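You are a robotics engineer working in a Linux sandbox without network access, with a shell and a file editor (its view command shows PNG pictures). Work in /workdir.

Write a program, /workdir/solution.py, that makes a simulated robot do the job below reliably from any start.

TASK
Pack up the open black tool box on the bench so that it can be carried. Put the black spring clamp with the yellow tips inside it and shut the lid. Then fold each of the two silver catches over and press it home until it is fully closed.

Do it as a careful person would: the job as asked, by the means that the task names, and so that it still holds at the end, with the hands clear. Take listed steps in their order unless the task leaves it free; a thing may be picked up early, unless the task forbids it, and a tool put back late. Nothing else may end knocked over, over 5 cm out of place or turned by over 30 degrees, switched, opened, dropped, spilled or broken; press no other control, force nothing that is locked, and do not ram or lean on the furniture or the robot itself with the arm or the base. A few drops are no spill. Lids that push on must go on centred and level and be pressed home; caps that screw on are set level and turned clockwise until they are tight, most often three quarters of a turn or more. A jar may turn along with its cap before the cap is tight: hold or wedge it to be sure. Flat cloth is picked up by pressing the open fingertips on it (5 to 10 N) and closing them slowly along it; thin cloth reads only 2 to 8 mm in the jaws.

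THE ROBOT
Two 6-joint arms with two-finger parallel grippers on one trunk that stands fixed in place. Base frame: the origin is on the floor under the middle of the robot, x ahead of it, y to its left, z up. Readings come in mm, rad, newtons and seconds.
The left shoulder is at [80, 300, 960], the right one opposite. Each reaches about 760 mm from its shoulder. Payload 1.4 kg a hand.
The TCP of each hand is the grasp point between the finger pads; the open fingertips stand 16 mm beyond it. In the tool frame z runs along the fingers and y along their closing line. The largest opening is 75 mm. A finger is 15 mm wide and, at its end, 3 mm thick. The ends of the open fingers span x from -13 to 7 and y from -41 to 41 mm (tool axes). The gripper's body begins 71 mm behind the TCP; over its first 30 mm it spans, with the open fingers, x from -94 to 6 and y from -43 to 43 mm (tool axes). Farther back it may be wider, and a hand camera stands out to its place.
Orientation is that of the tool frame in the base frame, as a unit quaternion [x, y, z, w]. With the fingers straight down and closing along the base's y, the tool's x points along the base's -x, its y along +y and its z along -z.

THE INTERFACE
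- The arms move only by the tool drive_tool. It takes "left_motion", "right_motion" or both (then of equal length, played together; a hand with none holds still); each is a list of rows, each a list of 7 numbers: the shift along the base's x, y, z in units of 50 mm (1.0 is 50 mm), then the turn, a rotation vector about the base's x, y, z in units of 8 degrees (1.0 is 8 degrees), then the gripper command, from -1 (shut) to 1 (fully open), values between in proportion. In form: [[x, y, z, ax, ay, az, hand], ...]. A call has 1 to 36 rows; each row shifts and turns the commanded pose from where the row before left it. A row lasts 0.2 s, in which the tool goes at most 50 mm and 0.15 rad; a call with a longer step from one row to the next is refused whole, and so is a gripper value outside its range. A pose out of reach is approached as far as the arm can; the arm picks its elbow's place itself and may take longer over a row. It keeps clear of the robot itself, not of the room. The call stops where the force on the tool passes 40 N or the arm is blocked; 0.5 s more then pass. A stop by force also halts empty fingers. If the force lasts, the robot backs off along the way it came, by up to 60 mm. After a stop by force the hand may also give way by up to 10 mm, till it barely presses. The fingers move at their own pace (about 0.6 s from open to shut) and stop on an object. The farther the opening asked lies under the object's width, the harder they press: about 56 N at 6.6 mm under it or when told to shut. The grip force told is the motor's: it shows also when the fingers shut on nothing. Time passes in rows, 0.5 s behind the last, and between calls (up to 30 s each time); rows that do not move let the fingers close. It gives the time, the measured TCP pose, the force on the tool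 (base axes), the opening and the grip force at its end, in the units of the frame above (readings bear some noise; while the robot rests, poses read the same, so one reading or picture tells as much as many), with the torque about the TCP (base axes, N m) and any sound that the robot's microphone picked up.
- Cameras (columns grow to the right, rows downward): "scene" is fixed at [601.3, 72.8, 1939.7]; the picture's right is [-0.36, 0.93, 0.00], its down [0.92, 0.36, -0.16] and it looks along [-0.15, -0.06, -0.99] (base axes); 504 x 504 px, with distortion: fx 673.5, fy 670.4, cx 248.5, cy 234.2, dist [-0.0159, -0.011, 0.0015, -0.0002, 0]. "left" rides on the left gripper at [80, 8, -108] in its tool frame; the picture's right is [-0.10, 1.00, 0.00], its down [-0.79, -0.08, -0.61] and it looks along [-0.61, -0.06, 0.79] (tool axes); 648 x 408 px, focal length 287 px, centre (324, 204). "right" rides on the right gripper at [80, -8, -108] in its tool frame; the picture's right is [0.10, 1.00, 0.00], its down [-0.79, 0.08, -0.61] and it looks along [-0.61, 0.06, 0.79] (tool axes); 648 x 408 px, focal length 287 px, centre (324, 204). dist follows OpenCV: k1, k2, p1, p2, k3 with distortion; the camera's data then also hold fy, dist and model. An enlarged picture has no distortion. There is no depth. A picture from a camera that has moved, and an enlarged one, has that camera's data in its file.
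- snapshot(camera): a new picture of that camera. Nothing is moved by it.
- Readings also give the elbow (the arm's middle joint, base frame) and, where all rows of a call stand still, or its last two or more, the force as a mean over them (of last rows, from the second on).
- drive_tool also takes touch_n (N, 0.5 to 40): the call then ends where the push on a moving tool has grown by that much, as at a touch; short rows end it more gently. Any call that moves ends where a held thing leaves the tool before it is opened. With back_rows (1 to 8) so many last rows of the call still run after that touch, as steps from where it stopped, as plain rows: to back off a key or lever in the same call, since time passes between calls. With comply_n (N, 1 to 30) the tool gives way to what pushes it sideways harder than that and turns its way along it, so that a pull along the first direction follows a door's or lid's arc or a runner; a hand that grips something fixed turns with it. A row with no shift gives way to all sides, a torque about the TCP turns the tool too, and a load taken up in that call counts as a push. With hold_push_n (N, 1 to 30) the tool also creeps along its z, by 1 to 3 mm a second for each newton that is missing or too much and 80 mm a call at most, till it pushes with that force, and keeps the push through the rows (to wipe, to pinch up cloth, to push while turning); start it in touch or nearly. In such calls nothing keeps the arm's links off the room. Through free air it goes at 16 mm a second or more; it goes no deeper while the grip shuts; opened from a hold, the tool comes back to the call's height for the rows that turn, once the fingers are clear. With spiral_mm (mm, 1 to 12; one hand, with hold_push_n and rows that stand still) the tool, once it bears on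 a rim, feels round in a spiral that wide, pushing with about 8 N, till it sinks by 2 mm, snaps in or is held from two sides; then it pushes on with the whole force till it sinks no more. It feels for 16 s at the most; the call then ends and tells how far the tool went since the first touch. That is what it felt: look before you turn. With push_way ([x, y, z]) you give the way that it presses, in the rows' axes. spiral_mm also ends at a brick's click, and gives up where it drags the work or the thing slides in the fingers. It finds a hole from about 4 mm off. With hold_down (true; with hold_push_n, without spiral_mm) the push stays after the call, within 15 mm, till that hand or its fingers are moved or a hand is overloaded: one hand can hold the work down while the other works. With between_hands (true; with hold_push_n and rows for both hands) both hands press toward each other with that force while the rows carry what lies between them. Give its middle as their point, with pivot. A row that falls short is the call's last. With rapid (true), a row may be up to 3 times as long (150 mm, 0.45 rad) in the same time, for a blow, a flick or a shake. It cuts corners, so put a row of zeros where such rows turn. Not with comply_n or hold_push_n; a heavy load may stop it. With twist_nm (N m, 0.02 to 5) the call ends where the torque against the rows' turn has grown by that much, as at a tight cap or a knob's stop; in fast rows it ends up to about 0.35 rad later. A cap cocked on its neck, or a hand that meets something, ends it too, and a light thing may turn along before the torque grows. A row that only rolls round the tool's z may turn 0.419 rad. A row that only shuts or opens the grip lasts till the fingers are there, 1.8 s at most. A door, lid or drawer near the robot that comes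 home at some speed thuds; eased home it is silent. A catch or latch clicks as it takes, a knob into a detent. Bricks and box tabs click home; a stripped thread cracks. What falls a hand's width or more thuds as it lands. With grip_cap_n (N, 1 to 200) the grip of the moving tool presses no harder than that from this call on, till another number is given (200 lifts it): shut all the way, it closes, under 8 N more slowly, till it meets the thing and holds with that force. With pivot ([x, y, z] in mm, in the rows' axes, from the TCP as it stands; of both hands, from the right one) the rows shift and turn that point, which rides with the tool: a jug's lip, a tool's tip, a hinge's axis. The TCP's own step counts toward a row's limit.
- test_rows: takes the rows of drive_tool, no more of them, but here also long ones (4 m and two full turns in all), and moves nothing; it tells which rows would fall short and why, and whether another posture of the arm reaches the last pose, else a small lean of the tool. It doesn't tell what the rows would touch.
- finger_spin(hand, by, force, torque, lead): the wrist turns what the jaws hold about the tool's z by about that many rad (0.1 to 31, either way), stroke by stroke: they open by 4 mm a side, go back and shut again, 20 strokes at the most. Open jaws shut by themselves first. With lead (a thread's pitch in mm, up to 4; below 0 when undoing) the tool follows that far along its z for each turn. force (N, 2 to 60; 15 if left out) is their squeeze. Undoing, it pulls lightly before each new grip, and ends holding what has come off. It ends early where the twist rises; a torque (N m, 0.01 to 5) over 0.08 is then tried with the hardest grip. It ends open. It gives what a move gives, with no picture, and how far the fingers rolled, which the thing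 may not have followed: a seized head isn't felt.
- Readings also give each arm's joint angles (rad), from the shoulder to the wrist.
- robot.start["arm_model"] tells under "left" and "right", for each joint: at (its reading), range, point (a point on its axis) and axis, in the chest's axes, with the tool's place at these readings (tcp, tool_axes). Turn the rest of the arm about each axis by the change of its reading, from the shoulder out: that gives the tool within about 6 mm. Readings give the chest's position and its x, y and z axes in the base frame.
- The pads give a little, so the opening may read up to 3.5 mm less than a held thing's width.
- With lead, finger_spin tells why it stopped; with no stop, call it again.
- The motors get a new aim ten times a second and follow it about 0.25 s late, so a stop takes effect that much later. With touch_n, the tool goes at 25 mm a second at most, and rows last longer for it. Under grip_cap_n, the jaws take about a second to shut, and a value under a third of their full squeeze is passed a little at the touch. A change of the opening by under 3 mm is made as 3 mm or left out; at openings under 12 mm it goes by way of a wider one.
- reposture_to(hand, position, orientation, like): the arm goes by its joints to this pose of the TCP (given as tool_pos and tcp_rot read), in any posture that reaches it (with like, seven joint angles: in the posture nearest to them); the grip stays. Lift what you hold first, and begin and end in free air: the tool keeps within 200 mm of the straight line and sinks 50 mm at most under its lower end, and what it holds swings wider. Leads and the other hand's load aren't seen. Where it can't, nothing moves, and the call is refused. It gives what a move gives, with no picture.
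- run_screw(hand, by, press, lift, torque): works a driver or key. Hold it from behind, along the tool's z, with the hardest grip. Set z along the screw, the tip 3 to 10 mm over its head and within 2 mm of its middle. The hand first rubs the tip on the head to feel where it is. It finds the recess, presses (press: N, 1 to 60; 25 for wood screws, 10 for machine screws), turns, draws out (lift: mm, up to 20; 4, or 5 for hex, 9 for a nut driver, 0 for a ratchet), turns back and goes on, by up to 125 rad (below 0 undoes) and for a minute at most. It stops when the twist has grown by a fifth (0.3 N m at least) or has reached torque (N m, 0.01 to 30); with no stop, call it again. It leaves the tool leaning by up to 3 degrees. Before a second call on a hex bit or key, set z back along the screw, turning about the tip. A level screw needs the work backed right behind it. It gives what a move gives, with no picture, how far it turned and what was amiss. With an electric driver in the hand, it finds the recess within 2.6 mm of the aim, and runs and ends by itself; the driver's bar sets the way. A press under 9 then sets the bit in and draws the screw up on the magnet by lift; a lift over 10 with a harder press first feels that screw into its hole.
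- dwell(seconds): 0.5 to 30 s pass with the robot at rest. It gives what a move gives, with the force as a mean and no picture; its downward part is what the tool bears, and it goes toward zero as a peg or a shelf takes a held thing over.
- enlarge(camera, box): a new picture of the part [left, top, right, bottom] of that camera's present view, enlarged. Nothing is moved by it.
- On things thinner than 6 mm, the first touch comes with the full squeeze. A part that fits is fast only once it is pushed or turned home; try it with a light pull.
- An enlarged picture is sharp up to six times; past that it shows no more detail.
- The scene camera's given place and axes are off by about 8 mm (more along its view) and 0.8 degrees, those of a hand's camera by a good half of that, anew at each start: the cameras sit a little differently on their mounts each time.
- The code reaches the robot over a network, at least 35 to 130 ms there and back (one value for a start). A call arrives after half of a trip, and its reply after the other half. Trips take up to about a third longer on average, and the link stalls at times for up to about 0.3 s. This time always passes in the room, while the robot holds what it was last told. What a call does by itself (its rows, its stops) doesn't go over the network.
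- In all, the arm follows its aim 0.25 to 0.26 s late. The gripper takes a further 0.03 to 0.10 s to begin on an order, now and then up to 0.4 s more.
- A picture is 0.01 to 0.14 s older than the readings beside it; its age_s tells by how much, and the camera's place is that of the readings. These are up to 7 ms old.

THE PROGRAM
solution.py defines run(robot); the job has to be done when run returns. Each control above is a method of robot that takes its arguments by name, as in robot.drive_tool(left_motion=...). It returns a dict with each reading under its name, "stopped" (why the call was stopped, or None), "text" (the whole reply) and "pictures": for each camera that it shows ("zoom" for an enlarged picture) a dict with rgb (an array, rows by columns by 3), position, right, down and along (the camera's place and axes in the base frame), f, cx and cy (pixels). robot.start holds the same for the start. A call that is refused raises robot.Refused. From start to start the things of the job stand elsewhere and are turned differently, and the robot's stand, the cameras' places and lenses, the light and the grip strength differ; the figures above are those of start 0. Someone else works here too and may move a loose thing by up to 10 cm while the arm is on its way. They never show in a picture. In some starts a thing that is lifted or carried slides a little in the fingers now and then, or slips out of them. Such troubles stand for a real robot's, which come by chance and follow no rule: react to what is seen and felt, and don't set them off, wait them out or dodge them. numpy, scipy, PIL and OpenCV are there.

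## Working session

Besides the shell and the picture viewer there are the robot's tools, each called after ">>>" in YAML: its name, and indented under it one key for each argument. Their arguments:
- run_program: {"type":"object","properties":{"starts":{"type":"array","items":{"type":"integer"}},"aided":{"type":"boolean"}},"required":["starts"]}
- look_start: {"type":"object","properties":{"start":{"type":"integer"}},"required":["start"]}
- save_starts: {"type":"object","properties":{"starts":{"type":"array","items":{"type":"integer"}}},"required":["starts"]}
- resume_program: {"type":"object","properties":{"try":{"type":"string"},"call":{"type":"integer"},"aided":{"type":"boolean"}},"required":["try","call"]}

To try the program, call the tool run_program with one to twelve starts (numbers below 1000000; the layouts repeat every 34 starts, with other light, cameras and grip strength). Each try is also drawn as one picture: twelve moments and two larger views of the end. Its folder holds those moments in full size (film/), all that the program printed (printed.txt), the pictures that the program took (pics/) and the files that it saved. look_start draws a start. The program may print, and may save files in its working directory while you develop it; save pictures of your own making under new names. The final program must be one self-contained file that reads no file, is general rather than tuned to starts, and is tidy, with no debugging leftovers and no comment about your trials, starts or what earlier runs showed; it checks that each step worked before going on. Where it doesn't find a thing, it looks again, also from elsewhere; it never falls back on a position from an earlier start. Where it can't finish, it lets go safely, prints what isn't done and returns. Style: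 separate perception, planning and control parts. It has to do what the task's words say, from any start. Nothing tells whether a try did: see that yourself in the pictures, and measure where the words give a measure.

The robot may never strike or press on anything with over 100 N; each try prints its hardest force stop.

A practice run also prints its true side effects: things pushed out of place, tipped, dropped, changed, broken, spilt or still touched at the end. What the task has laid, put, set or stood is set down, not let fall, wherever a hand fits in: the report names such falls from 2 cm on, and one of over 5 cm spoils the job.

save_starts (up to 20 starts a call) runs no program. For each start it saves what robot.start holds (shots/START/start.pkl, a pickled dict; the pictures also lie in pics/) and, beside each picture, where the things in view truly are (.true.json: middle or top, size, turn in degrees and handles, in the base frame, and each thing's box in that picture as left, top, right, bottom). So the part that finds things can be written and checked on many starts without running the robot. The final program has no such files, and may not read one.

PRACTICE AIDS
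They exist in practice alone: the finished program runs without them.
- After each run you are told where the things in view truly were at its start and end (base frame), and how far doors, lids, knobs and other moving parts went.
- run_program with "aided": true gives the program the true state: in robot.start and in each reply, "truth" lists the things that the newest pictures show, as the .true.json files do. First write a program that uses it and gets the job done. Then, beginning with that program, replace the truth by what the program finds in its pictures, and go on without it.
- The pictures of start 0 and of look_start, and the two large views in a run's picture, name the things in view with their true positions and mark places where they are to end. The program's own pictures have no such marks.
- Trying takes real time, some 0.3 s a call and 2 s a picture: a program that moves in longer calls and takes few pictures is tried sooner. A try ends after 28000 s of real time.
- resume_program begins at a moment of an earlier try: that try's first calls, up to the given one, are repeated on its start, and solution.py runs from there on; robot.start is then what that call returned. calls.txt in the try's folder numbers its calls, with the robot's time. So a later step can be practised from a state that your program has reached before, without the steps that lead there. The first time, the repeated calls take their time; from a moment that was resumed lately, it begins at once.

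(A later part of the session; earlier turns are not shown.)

View /workdir/pics/sheet0.png

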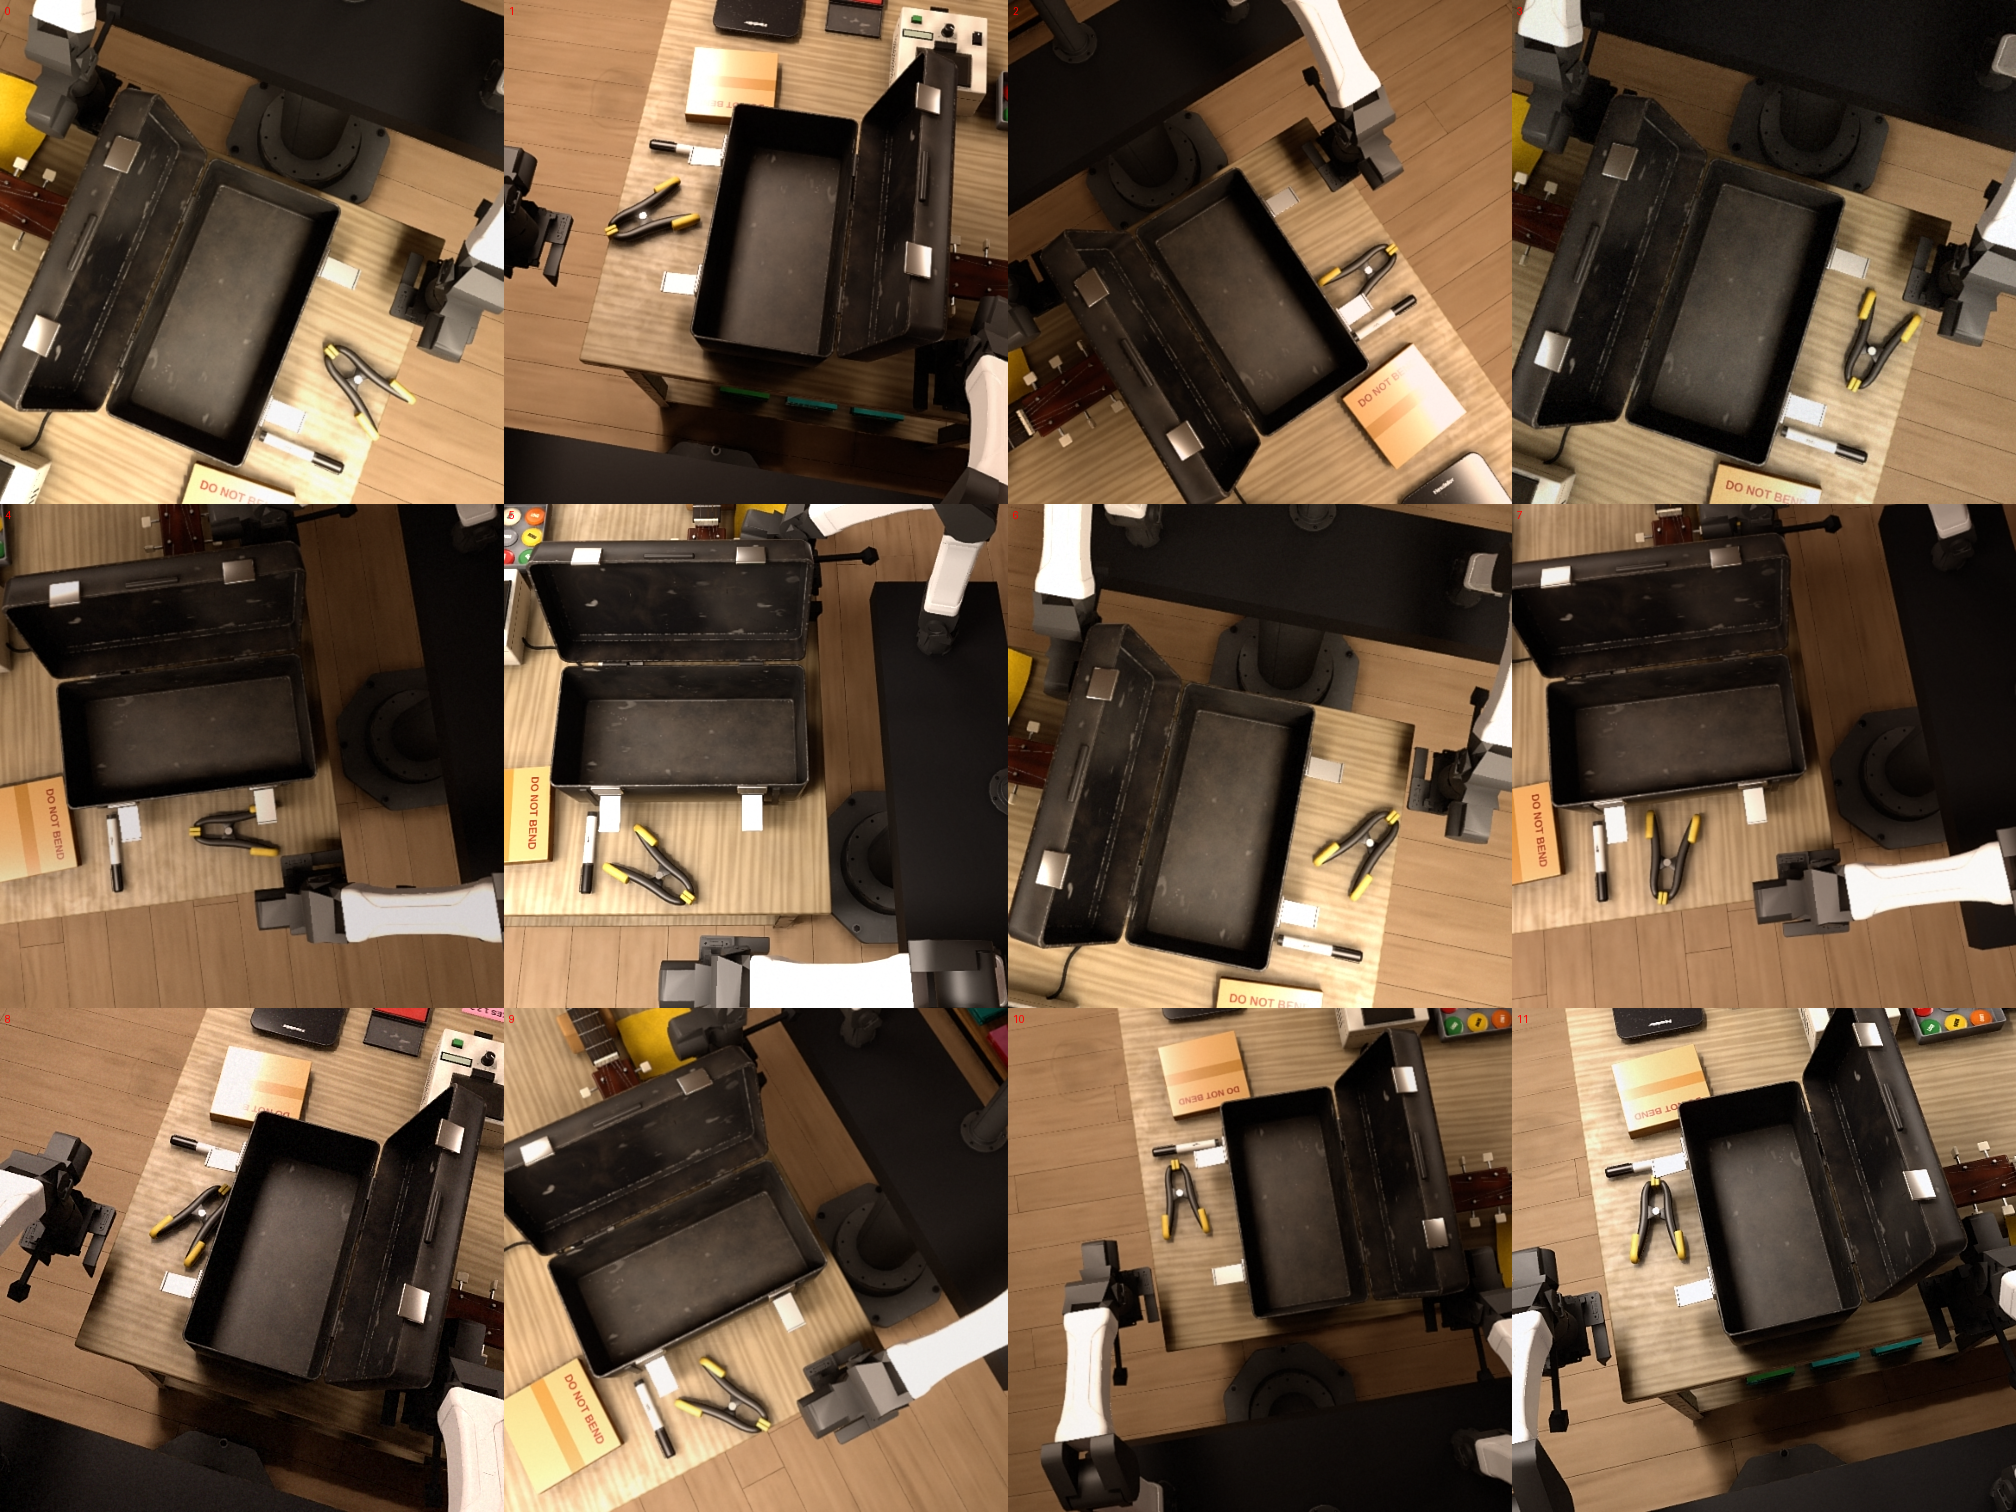

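View /workdir/pics/sheet1.png

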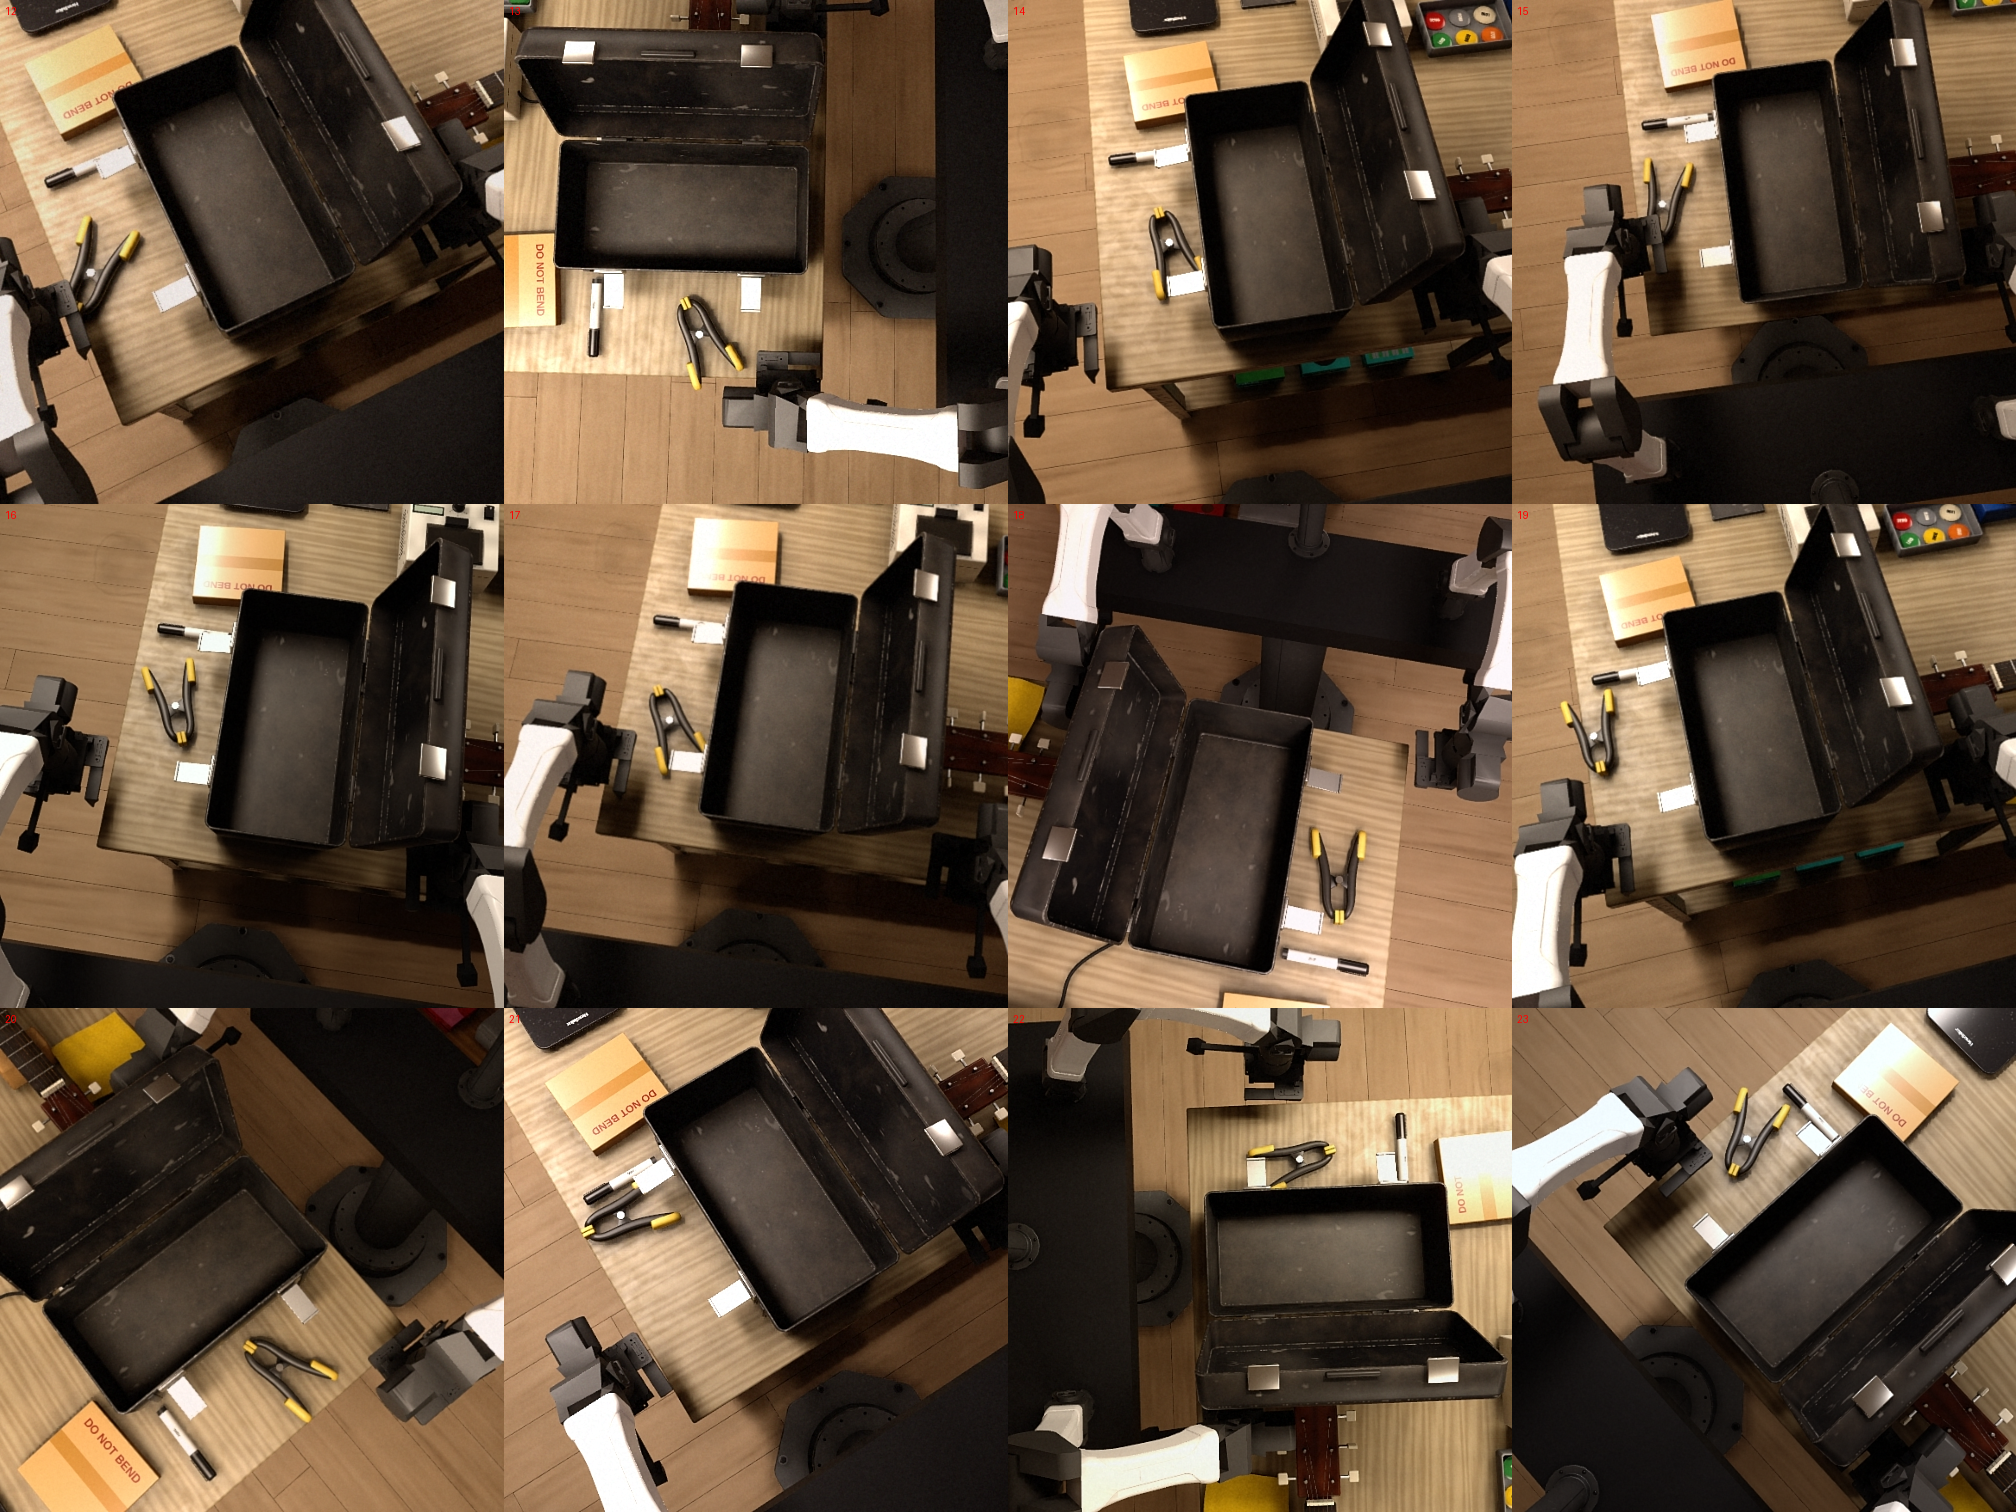

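View /workdir/pics/sheet2.png

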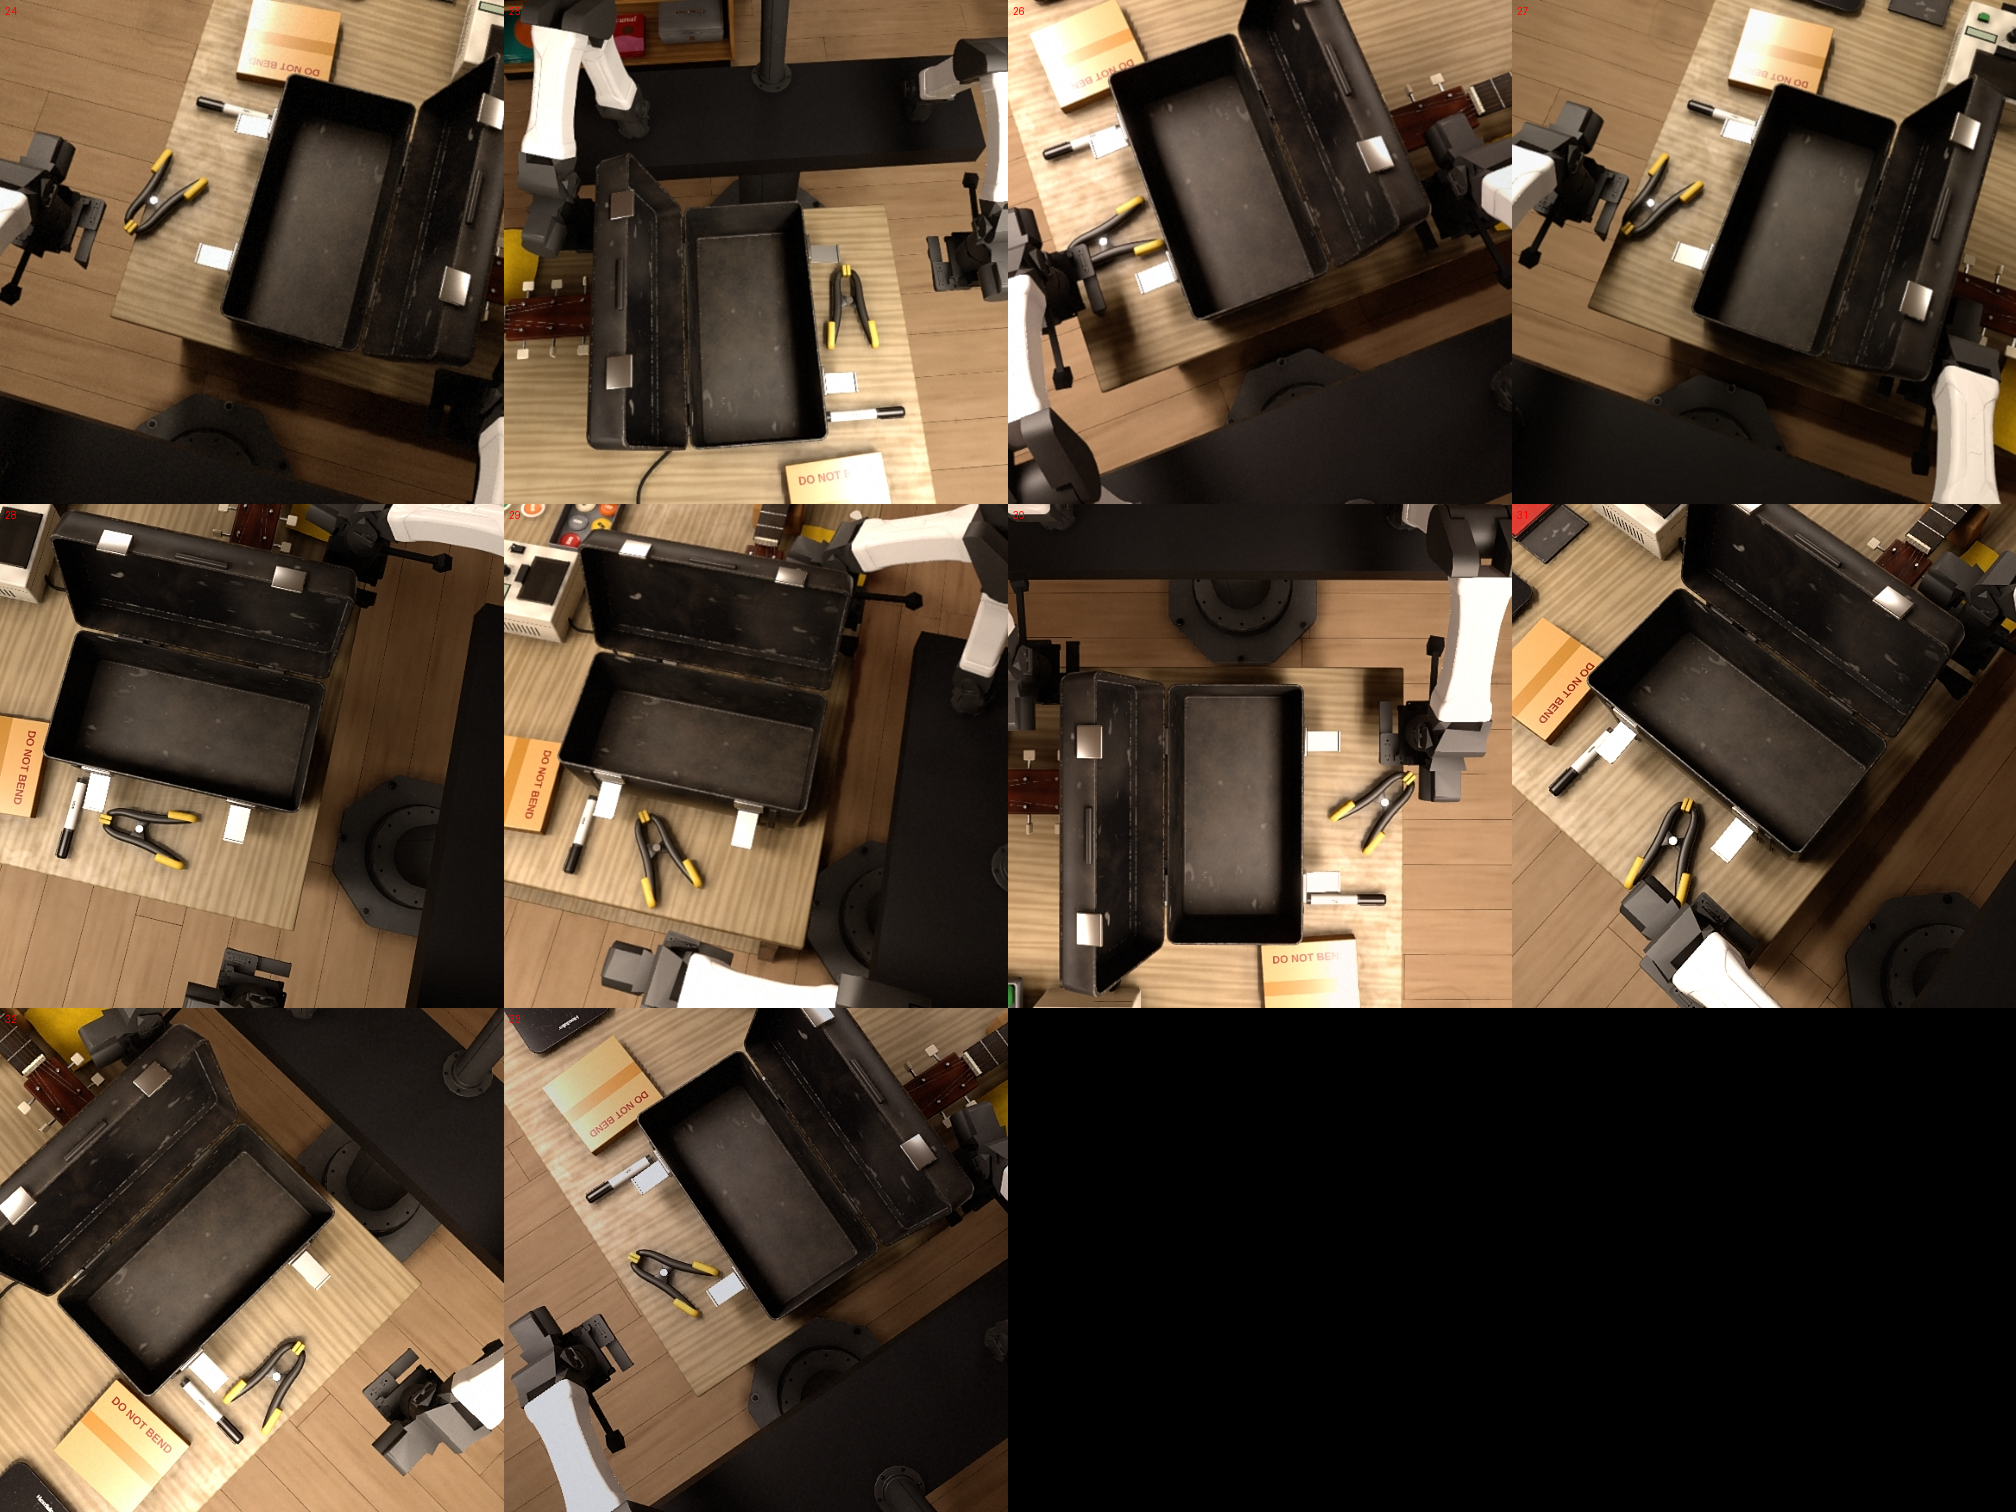

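```bash
mkdir -p /workdir/dev; cd /workdir/dev; cat > base.py <<'E'
import numpy as np, pickle, time
from scipy.spatial.transform import Rotation as Rot
np.set_printoptions(precision=1, suppress=True, linewidth=200)

def rotv(v): return Rot.from_rotvec(v).as_matrix()
def logr(R): return Rot.from_matrix(R).as_rotvec()
def unit(v): v=np.asarray(v,float); return v/np.linalg.norm(v)
def frame(z, x):
    z=unit(z); x=np.asarray(x,float); x=unit(x-z*(x@z)); return np.column_stack([x,np.cross(z,x),z])
def axrot(a,t):
    K=np.array([[0,-a[2],a[1]],[a[2],0,-a[0]],[-a[1],a[0],0]]); return np.eye(3)+np.sin(t)*K+(1-np.cos(t))*K@K
class Kin:
    J=[0,1,3,4,5,6]
    def __init__(s,start,side):
        m=start['arm_model'][side]; c=np.array(start['chest position'])
        s.at=np.array(m['at'])[s.J]; s.rng=np.array(m['range'])[s.J]
        s.pt=np.array(m['point'])[s.J]+c; s.ax=np.array([unit(a) for a in np.array(m['axis'])[s.J]])
        s.tcp=np.array(m['tcp'])+c; s.R=Rot.from_matrix(np.array(m['tool_axes']).T).as_matrix()
    def fk(s,q):
        R=np.eye(3); t=np.zeros(3); P=[];A=[]
        for i in range(6):
            P.append(R@s.pt[i]+t); A.append(R@s.ax[i])
            Ri=axrot(s.ax[i],q[i]-s.at[i]); t=t+R@(s.pt[i]-Ri@s.pt[i]); R=R@Ri
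        return R@s.tcp+t,R@s.R,np.array(P),np.array(A)
    def ik(s,p,R,q0=None,n=60):
        q=np.array(s.at if q0 is None else q0,float)
        for _ in range(n):
            pp,RR,P,A=s.fk(q); e=np.r_[p-pp,200*logr(R@RR.T)]
            if np.linalg.norm(e)<0.05: break
            J=np.vstack([np.cross(A,pp-P).T,200*A.T])
            d=np.linalg.solve(J.T@J+50*np.eye(6),J.T@e); d*=min(1,0.4/np.abs(d).max())
            q=np.clip(q+d,s.rng[:,0],s.rng[:,1])
        return q,np.linalg.norm(e)
class Arm:
    def __init__(s,robot,side):
        s.robot=robot; s.side=side; s.kin=Kin(robot.start,side); s.read(robot.start); s.g=1.0
    def read(s,r):
        s.r=r; s.p=np.array(r[s.side+'_tool_pos']); s.R=Rot.from_quat(r[s.side+'_tcp_rot']).as_matrix()
        s.q=np.array(r[s.side+'_joint angles'])[Kin.J]; s.F=np.array(r[s.side+'_force']); s.w=r[s.side+'_grip_width']
    def rows(s,p0,R0,p,R,step=30,ang=0.12):
        dp=np.asarray(p,float)-p0; dr=logr(R@R0.T)
        n=max(1,int(np.ceil(max(np.linalg.norm(dp)/step,np.linalg.norm(dr)/ang))))
        return [list(np.r_[dp/n/50,np.degrees(dr/n)/8,s.g])]*n
    def drive(s,rows,**k):
        for i in range(0,len(rows),36):
            r=s.robot.drive_tool(**{s.side+'_motion':[[float(v) for v in x] for x in rows[i:i+36]]},**k); s.read(r)
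            if r['stopped']: break
        return r
    def go(s,p,R=None,step=30,ang=0.12,**k):
        R=s.R if R is None else R
        r=s.drive(s.rows(s.p,s.R,p,R,step,ang),**k)
        print(s.side,'go',np.array(p,float),'->',s.p,'rot err',np.degrees(logr(s.R@R.T)),'F',s.F,'w',s.w,'q',np.round(np.degrees(s.q)),r['stopped'],'t',r['clock'])
        return r
def tool(tilt=0,yaw=0,roll=0):
    D=np.diag([-1.,1,-1])
    return rotv([0,0,np.radians(yaw)])@rotv([0,-np.radians(tilt),0])@D@rotv([0,0,np.radians(roll)])
def truth(r,name):
    for t in r.get('truth',[]):
        if t['name']==name: return t
E
cat > e1.py <<'E'
def run(robot):
    print(type(robot.start['truth']), str(robot.start['truth'])[:300])
    L=Arm(robot,'left'); Rr=Arm(robot,'right')
    robot.enlarge(camera='scene',box=[240,230,440,480])
    robot.enlarge(camera='scene',box=[0,80,220,420])
    r=L.go([400,300,1080]); print(r['text']); print(r.keys(), r['pictures'].keys())
    r=L.drive([[0,0,0,0,0,0,1]]*2); print(L.p)
    r=L.drive([[0,0,0,0,0,0,1]]*2); print(L.p)
    r=L.go([470,240,1030],tool(0,0,0))
    robot.snapshot(camera='left')
    r=L.go([540,240,1000],tool(10,0,0))
    robot.snapshot(camera='left')
    r=L.go([480,330,1000],tool(10,0,90))
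    robot.snapshot(camera='left')
    robot.snapshot(camera='scene')
    r=L.go([480,330,1000],tool(35,-80,0))
    robot.snapshot(camera='left')
    robot.snapshot(camera='scene')
    r=L.go([450,250,1200],tool(70,0,0))
    r=L.go([450,150,1250],tool(90,0,90))
    robot.snapshot(camera='scene')
    c=robot.start['pictures']['scene']
    def zoom(p,h):
        d=np.array(p)-c['position']; z=d@c['along']; u=c['cx']+c['f']*(d@c['right'])/z; v=c['cy']+c['fy']*(d@c['down'])/z
        box=[int(max(0,u-h)),int(max(0,v-h)),int(min(504,u+h)),int(min(504,v+h))]
        r=robot.enlarge(camera='scene',box=box)
        pickle.dump({k:v for k,v in r.items()},open('zoom%d.pkl'%int(r['clock']*10),'wb'))
    r=L.go([620,100,1250],tool(90,0,90))
    zoom(L.p-L.R[:,2]*100,170)
    r=L.go([620,100,1250],tool(90,0,0))
    zoom(L.p-L.R[:,2]*100,170)
    Rr.go([306,-330,1150],tool(20,0,0))
    Rr.go([400,-350,1200],tool(40,50,0))
    robot.snapshot(camera='right')
    robot.snapshot(camera='scene')
E
cat base.py e1.py > ../solution.py
cat > t.py <<'E'
from base import *
st=pickle.load(open('../shots/0/start.pkl','rb'))
k=Kin(st,'left')
for p,R in [([400,300,1080],tool()),([470,240,1030],tool()),([540,240,1000],tool(10)),([480,330,1000],tool(10,0,90)),([480,330,1000],tool(35,-80,0)),([450,250,1200],tool(70,0,0)),([450,150,1250],tool(90,0,90)),([620,100,1250],tool(90,0,90)),([620,100,1250],tool(90,0,0))]:
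    q,e=k.ik(np.array(p,float),R); print(p,np.degrees(q),e)
k=Kin(st,'right')
for p,R in [([306,-330,1150],tool(20,0,0)),([400,-350,1200],tool(40,50,0))]:
    q,e=k.ik(np.array(p,float),R); print(p,np.degrees(q),e)
print(np.degrees(k.rng))
E
python3 t.py
```

```text
[400, 300, 1080] [-0.  34.3 26.1 88.  90.  -0. ] 218.0656724021972
[470, 240, 1030] [ 7.5 58.   2.  88.  90.   7.5] 96.94872851773448
[540, 240, 1000] [ 6.9 63.5  2.  88.  91.2  6.8] 40.803441556780555
[480, 330, 1000] [  2.   24.3  71.2  74.5  90.4 -88. ] 0.026613971477920658
[480, 330, 1000] [-12.2  36.5  52.6  88.   55.  -92.7] 23.859603850834482
[450, 250, 1200] [ 11.3 -14.   92.4  31.9 100.7   3.9] 0.00024000834206962382
[450, 150, 1250] [ 40.9 -10.6 107.4  -6.8 130.9 -90. ] 0.0002038664573752305
[620, 100, 1250] [ 31.8  27.8  63.   -0.8 121.8 -90. ] 0.0007793460489333725
[620, 100, 1250] [ 26.9  25.6  55.8   8.6 116.9   0. ] 0.014354876377953974
[306, -330, 1150] [-7.4  0.2 60.7 88.  87.5 -7. ] 61.88189525182632
[400, -350, 1200] [-19.9  14.4  36.2  88.   52.5 -61.2] 159.67968728021626
[[-148.  173.]
 [ -88.  118.]
 [   2.  175.]
 [ -88.   88.]
 [   2.  178.]
 [-118.  118.]]
```

```bash
cd /workdir/dev; cat > t.py <<'E'
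from base import *
st=pickle.load(open('../shots/0/start.pkl','rb'))
k=Kin(st,'left')
for roll in (0,90):
  print('roll',roll)
  for z in [870,920,970,1020,1070,1120,1200,1280]:
    row=[]
    for x in [350,400,450,500,550,600,650,700,750]:
        ok=[t for t in range(-20,130,4) if k.ik(np.array([x,300.,z]),tool(t,0,roll),q0=np.radians([0,30,80,30,90,-roll]),n=25)[1]<1]
        row.append('%4d..%3d'%(ok[0],ok[-1]) if ok else '    -    ')
    print(z,' '.join(row))
E
time python3 t.py
```

```text
roll 0
870  -20.. 64  -20.. 76  -12.. 80   -4.. 84    8.. 88   20.. 92   28.. 96   40..104   52..116
920  -20.. 72  -12.. 84   -8.. 88    0.. 88   12.. 92   24.. 96   32..100   44..108   56..120
970  -12.. 84   -4.. 92    0.. 96    8.. 96   16..100   28..100   40..108   48..112   60..124
1020    0.. 92    4..104    8..104   16..104   24..104   32..108   44..112   56..116   64..128
1070   12..104   16..112   20..108   24..108   32..112   40..112   52..116   60..124   72..128
1120   24..120   24..120   28..116   32..116   40..116   48..120   56..124   68..128   80..128
1200   40..128   40..128   44..128   48..128   56..128   64..128   72..128   80..128   92..128
1280   56..128   56..128   60..128   64..128   72..128   76..128   84..128   96..128  108..128
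roll 90
870  -20.. 56  -20.. 68  -16.. 72  -12.. 76    0.. 84    8.. 88   20.. 96   32..104   44..120
920  -20.. 64  -16.. 76  -12.. 80   -4.. 84    4.. 88   12.. 92   24..100   36..108   48..128
970  -12.. 72   -8.. 88   -4.. 88    4.. 92    8.. 92   16.. 96   28..104   40..112   52..128
1020    0.. 84    0.. 96    4.. 96    8.. 96   16..100   24..104   32..108   44..116   56..128
1070    8.. 96   12..104   12..104   16..104   24..108   32..108   40..116   52..124   60..128
1120   20..112   20..112   24..112   24..112   32..112   40..116   48..120   56..128   68..128
1200   36..128   36..124   36..124   40..124   44..124   52..128   60..128   72..128   84..128
1280   52..128   52..128   52..128   56..128   60..128   68..128   76..128   84..128  100..128
real	0m14.050s
user	0m14.205s
sys	0m0.044s
```

```bash
cd /workdir/dev; cat > e1.py <<'E'
def run(robot):
    print(type(robot.start['truth']), str(robot.start['truth'])[:100])
    L=Arm(robot,'left'); Rr=Arm(robot,'right')
    robot.enlarge(camera='scene',box=[240,230,440,480])
    robot.enlarge(camera='scene',box=[0,80,220,420])
    r=L.go([400,300,1050],tool(20)); print(r['text']); print(r.keys(), r['pictures'].keys())
    r=L.drive([[0,0,0,0,0,0,1]]*2); print(L.p)
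    r=L.drive([[0,0,0,0,0,0,1]]*2); print(L.p)
    r=L.go([470,240,1030],tool(20,0,0))
    robot.snapshot(camera='left')
    r=L.go([560,240,1000],tool(28,0,0))
    robot.snapshot(camera='left')
    r=L.go([520,300,1040],tool(35,0,90))
    robot.snapshot(camera='left')
    r=L.go([480,300,1040],tool(65,-60,0))
    robot.snapshot(camera='left')
    robot.snapshot(camera='scene')
    r=L.go([450,250,1200],tool(70,0,0))
    c=robot.start['pictures']['scene']
    def zoom(p,h):
        d=np.array(p)-c['position']; z=d@c['along']; u=c['cx']+c['f']*(d@c['right'])/z; v=c['cy']+c['fy']*(d@c['down'])/z
        box=[int(max(0,u-h)),int(max(0,v-h)),int(min(504,u+h)),int(min(504,v+h))]
        r=robot.enlarge(camera='scene',box=box)
        pickle.dump({k:v for k,v in r.items()},open('zoom%d.pkl'%int(r['clock']*10),'wb'))
    r=L.go([680,100,1250],tool(90,0,90))
    zoom(L.p-L.R[:,2]*100,170)
    r=L.go([680,100,1250],tool(90,0,0))
    zoom(L.p-L.R[:,2]*100,170)
    Rr.go([306,-400,1100],tool(30,0,0))
    Rr.go([380,-400,1200],tool(70,40,0))
    robot.snapshot(camera='right')
    robot.snapshot(camera='scene')
E
cat base.py e1.py > ../solution.py
```

```text
(no output)
```

>>> run_program:
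  starts: [0]
  aided: true

```text
start 0: the program crashed; ended at 19 s after 17 calls; force stops 0; side effects: none; picture: runs/004_start0/film.png
truly, at the start (base frame, mm): spring clamp middle [617.0, 238.0, 873.0], turned -115.0 degrees; tool box middle [570.0, 15.0, 921.0], turned 180.0 degrees; tool box lid middle [570.0, -159.0, 1079.0], turned to 105.0 degrees (shut 0.0, open 105.0); tool box left catch middle [682.0, 155.0, 939.0], turned to 100.0 degrees (shut 0.0, open 100.0); tool box right catch middle [458.0, 155.0, 939.0], turned to 100.0 degrees (shut 0.0, open 100.0); a tuning peg middle [483.0, -315.0, 939.0], turned to -0.0 degrees (shut -180.0, open 180.0); microfibre cloth middle [415.0, -457.0, 863.0], its own corners [[487.0, -537.0, 863.0], [494.0, -390.0, 866.0], [347.0, -380.0, 866.0], [340.0, -527.0, 864.0]], 100% lying open; low e tuning peg middle [483.0, -365.0, 939.0], turned to -180.0 degrees (shut -180.0, open 180.0); b tuning peg middle [597.0, -315.0, 939.0], turned to -90.0 degrees (shut -180.0, open 180.0); top e tuning peg middle [597.0, -365.0, 939.0], turned to 0.0 degrees (shut -180.0, open 180.0); cork neck rest middle [540.0, -530.0, 893.0], turned 90.0 degrees; marker pen middle [730.0, 200.0, 869.0], turned 90.0 degrees
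truly, at the end (base frame, mm): spring clamp middle [617.0, 238.0, 873.0], turned -115.0 degrees; tool box middle [570.0, 15.0, 921.0], turned 180.0 degrees; tool box lid middle [570.0, -159.0, 1079.0], turned to 105.0 degrees (shut 0.0, open 105.0); tool box left catch middle [682.0, 155.0, 939.0], turned to 100.0 degrees (shut 0.0, open 100.0); tool box right catch middle [458.0, 155.0, 939.0], turned to 100.0 degrees (shut 0.0, open 100.0); a tuning peg middle [483.0, -315.0, 939.0], turned to -0.0 degrees (shut -180.0, open 180.0); microfibre cloth middle [415.0, -457.0, 863.0], its own corners [[487.0, -537.0, 863.0], [494.0, -390.0, 866.0], [347.0, -380.0, 866.0], [340.0, -527.0, 864.0]], 100% lying open; low e tuning peg middle [483.0, -365.0, 939.0], turned to -180.0 degrees (shut -180.0, open 180.0); b tuning peg middle [597.0, -315.0, 939.0], turned to -90.0 degrees (shut -180.0, open 180.0); top e tuning peg middle [597.0, -365.0, 939.0], turned to 0.0 degrees (shut -180.0, open 180.0); cork neck rest middle [540.0, -530.0, 893.0], turned 90.0 degrees; marker pen middle [730.0, 200.0, 869.0], turned 90.0 degrees; cd mailer middle [870.0, 140.0, 875.0], turned 94.0 degrees
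truly, parts that move: tool box lid turns from 0 (shut) to 105 (open) degrees: 105 at the start, 105 to 105 on the way, 105 at the end; tool box left catch turns from 0 (shut) to 100 (open) degrees: 100 at the start, 100 to 100 on the way, 100 at the end; tool box right catch turns from 0 (shut) to 100 (open) degrees: 100 at the start, 100 to 100 on the way, 100 at the end; a tuning peg turns from -180 (shut) to 180 (open) degrees: -0 at the start, -0 to -0 on the way, -0 at the end; low e tuning peg turns from -180 (shut) to 180 (open) degrees: -180 at the start, -180 to -180 on the way, -180 at the end; b tuning peg turns from -180 (shut) to 180 (open) degrees: -90 at the start, -90 to -90 on the way, -90 at the end; top e tuning peg turns from -180 (shut) to 180 (open) degrees: 0 at the start, 0 to 0 on the way, 0 at the end; g tuning peg turns from -180 (shut) to 180 (open) degrees: 0 at the start, 0 to 0 on the way, 0 at the end
8, 0.0, 1.408, 1.246, 1.578, 0.002]
left_elbow: [118.9, 300.0, 1221.2]
right_tool_pos: [306.0, -302.6, 884.0]
right_tcp_rot: [0.001, 1.0, -0.003, 0.001]
right_force: [-0.1, -0.4, 0.3]
right_wrist_torque: [0.02, 0.05, 0.01]
right_grip_width: 74.9
right_grasp_force: 0.2
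right_joint angles: [-0.007, 0.14, 0.0, 2.066, 0.935, 1.576, -0.003]
right_elbow: [117.0, -300.0, 1221.1]
left joints allow a turn about the tool's z of: [2.094, -2.094]
chest position: [0.1, -0.1, 959.9]
chest axes: [[1.0, 0.0, 0.0], [0.0, 1.0, 0.0], [0.0, 0.0, 1.0]]
dict_keys(['stopped', 'text', 'clock', 'left_tool_pos', 'left_tcp_rot', 'left_force', 'left_wrist_torque', 'left_grip_width', 'left_grasp_force', 'left_joint angles', 'left_elbow', 'right_tool_pos', 'right_tcp_rot', 'right_force', 'right_wrist_torque', 'right_grip_width', 'right_grasp_force', 'right_joint angles', 'right_elbow', "left joints allow a turn about the tool's z of", 'chest position', 'chest axes', 'truth', 'pictures']) dict_keys([])
[ 401.9  300.  1043.6]
[ 401.9  300.  1043.6]
left go [ 470.  240. 1030.] -> [ 468.5  238.5 1036.8] rot err [-0.5 -0.9 -0.3] F [-7.8  1.8 -4.1] w 74.9 q [ 9. 24. 62. 73. 92.  8.] None t 5.2
left go [ 560.  240. 1000.] -> [ 555.5  239.4 1002.2] rot err [-0.3  0.7  0.3] F [-12.4   1.   -4.8] w 74.9 q [ 7. 39. 48. 66. 93.  7.] None t 6.6
left go [ 520.  300. 1040.] -> [ 524.   300.8 1033.9] rot err [-0.1  0.1 -0.3] F [ 4.1 -1.4  2.6] w 74.9 q [  6.  12.  88.  45.  94. -85.] None t 10.0
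left go [ 480.  300. 1040.] -> [ 479.9  300.1 1046.3] rot err [ 0.7 -0.6  0.4] F [-2.3 -2.9 -1.2] w 74.9 q [-18.  14.  88.  52.  28. -62.] None t 12.9
left go [ 450.  250. 1200.] -> [ 450.   251.4 1198.2] rot err [-0.5 -1.  -0.2] F [-1.7  1.4 -3.9] w 74.9 q [ 11. -15.  95.  30. 100.   4.] None t 15.3
left go [ 680.  100. 1250.] -> [ 676.6  102.7 1255.9] rot err [-0.7 -0.5  1.1] F [-7.1  3.9 -4.1] w 74.9 q [ 28.  48.  28.  14. 120. -89.] None t 18.7
Traceback (most recent call last):
  File "solution.py", line 85, in run
    zoom(L.p-L.R[:,2]*100,170)
    ~~~~^^^^^^^^^^^^^^^^^^^^^^
  File "solution.py", line 83, in zoom
    pickle.dump({k:v for k,v in r.items()},open('zoom%d.pkl'%int(r['clock']*10),'wb'))
                                                                 ~^^^^^^^^^
KeyError: 'clock'
```

```bash
cd /workdir/runs/004_start0; ls . pics film; cat calls.txt | cut -c1-200; head -8 printed.txt; cat pics/*zoom*.json
```

```text
.:
calls.txt
film
film.png
pics
printed.txt
solution.py

film:
00_0s.png
01_0s.png
02_5s.png
03_5s.png
04_13s.png
05_13s.png
06_13s.png
07_13s.png
08_19s.png
09_19s.png
10_19s.png
11_19s.png

pics:
000_left.json
000_left.png
000_right.json
000_right.png
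000_scene.json
000_scene.png
001_zoom.json
001_zoom.png
002_zoom.json
002_zoom.png
008_left.json
008_left.png
010_left.json
010_left.png
012_left.json
012_left.png
015_left.json
015_left.png
016_scene.json
016_scene.png
020_zoom.json
020_zoom.png
1 0.1 s enlarge
2 0.1 s enlarge
3 1.9 s drive_tool
4 2.9 s drive_tool
5 3.8 s drive_tool
6 5.2 s drive_tool
7 5.2 s snapshot
8 6.6 s drive_tool
9 6.7 s snapshot
10 10.0 s drive_tool
11 10.1 s snapshot
12 12.9 s drive_tool
13 12.9 s snapshot
14 13.0 s snapshot
15 15.3 s drive_tool
16 18.7 s drive_tool
17 18.8 s enlarge
<class 'list'> [{'name': 'spring clamp', 'centre': [617.0, 238.0, 873.0], 'size': [152.0, 43.0, 23.0], 'yaw': -115.
left go [ 400.  300. 1050.] -> [ 401.8  300.1 1043.5] rot err [0.3 0.5 0.2] F [-0.1  1.6 -2.4] w 74.9 q [ 0.  8. 81. 71. 90.  0.] None t 1.9
clock: 1.9
left_tool_pos: [401.8, 300.1, 1043.5]
left_tcp_rot: [-0.001, 0.986, 0.003, 0.169]
left_force: [-0.1, 1.6, -2.4]
left_wrist_torque: [-0.03, -0.09, -0.05]
left_grip_width: 74.9
{"position": [601.3, 72.8, 1939.7], "right": [-0.3642, 0.9313, 0.0], "down": [0.9199, 0.3598, -0.156], "along": [-0.1453, -0.0568, -0.9878], "f": 1348.2, "cx": 68.1, "cy": 8.6, "age_s": 0.09}{"position": [601.3, 72.8, 1939.7], "right": [-0.3642, 0.9313, 0.0], "down": [0.9199, 0.3598, -0.156], "along": [-0.1453, -0.0568, -0.9878], "f": 990.5, "cx": 401.9, "cy": 228.9, "age_s": 0.084}{"position": [601.3, 72.8, 1939.7], "right": [-0.3642, 0.9313, 0.0], "down": [0.9199, 0.3598, -0.156], "along": [-0.1453, -0.0568, -0.9878], "f": 990.8, "cx": 200.8, "cy": 114.4, "age_s": 0.088}
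```

View /workdir/runs/004_start0/film.png

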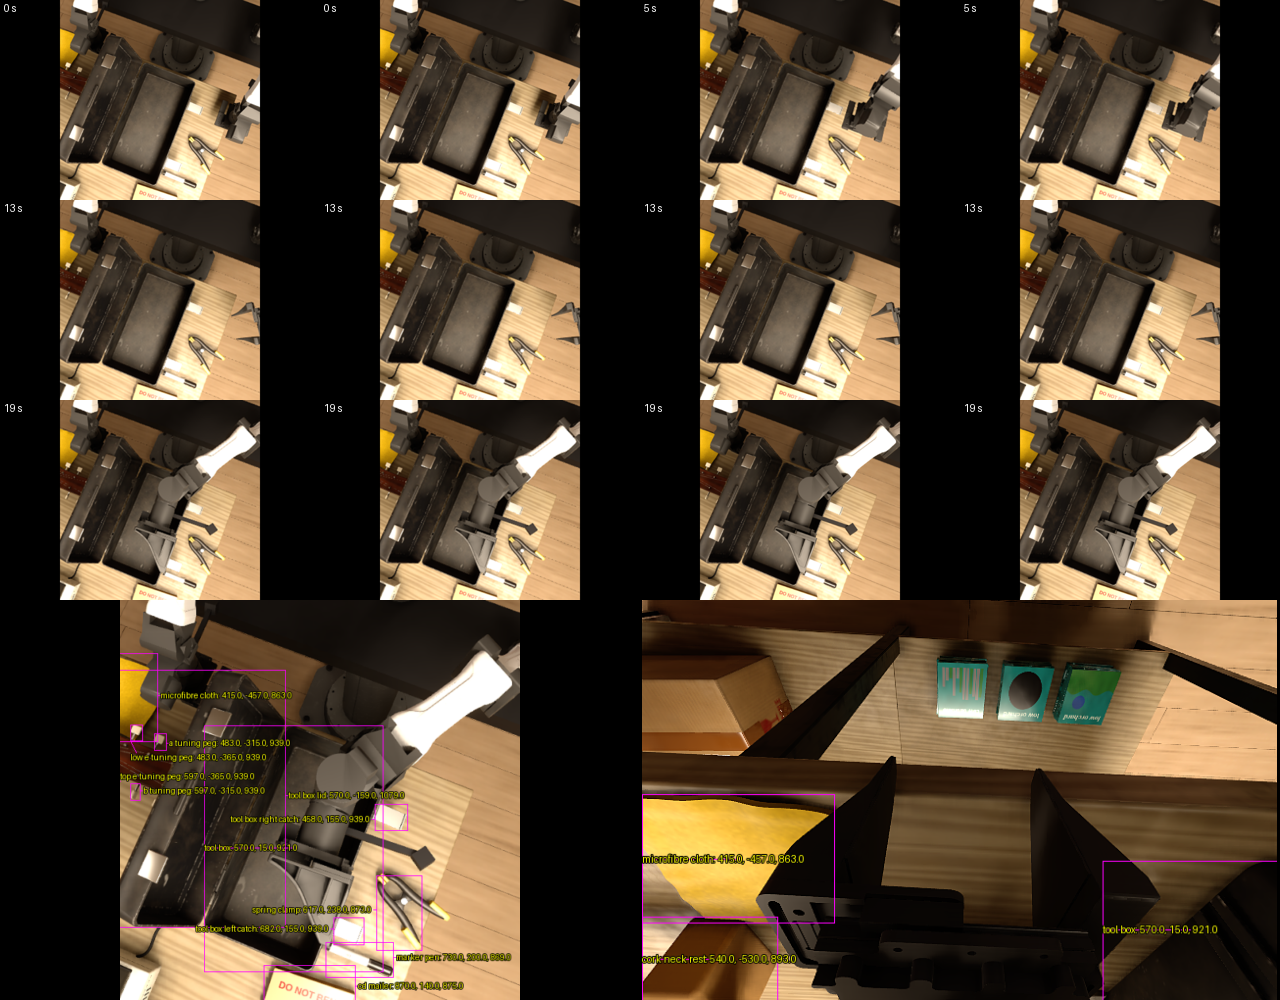

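```bash
cd /workdir; cat > dev/mont.py <<'E'
import sys
from PIL import Image, ImageDraw
out=sys.argv[1]; nc=int(sys.argv[2]); sc=float(sys.argv[3]); fs=sys.argv[4:]
ims=[Image.open(f).convert('RGB') for f in fs]
ims=[i.resize((int(i.width*sc),int(i.height*sc)),Image.LANCZOS) for i in ims]
w=max(i.width for i in ims); nr=(len(ims)+nc-1)//nc
hs=[max(i.height for i in ims[r*nc:r*nc+nc]) for r in range(nr)]
M=Image.new('RGB',(w*nc,sum(hs)))
for k,i in enumerate(ims):
    ImageDraw.Draw(i).text((3,3),'/'.join(fs[k].split('/')[-3:]).replace('pics/','').replace('.png',''),fill=(0,255,0))
    M.paste(i,(w*(k%nc),sum(hs[:k//nc])))
M.save(out)
E
P=runs/004_start0/pics; python3 dev/mont.py pics/m.png 2 1 $P/008_left.png $P/010_left.png $P/012_left.png $P/015_left.png $P/001_zoom.png $P/020_zoom.png
```

```text
(no output)
```

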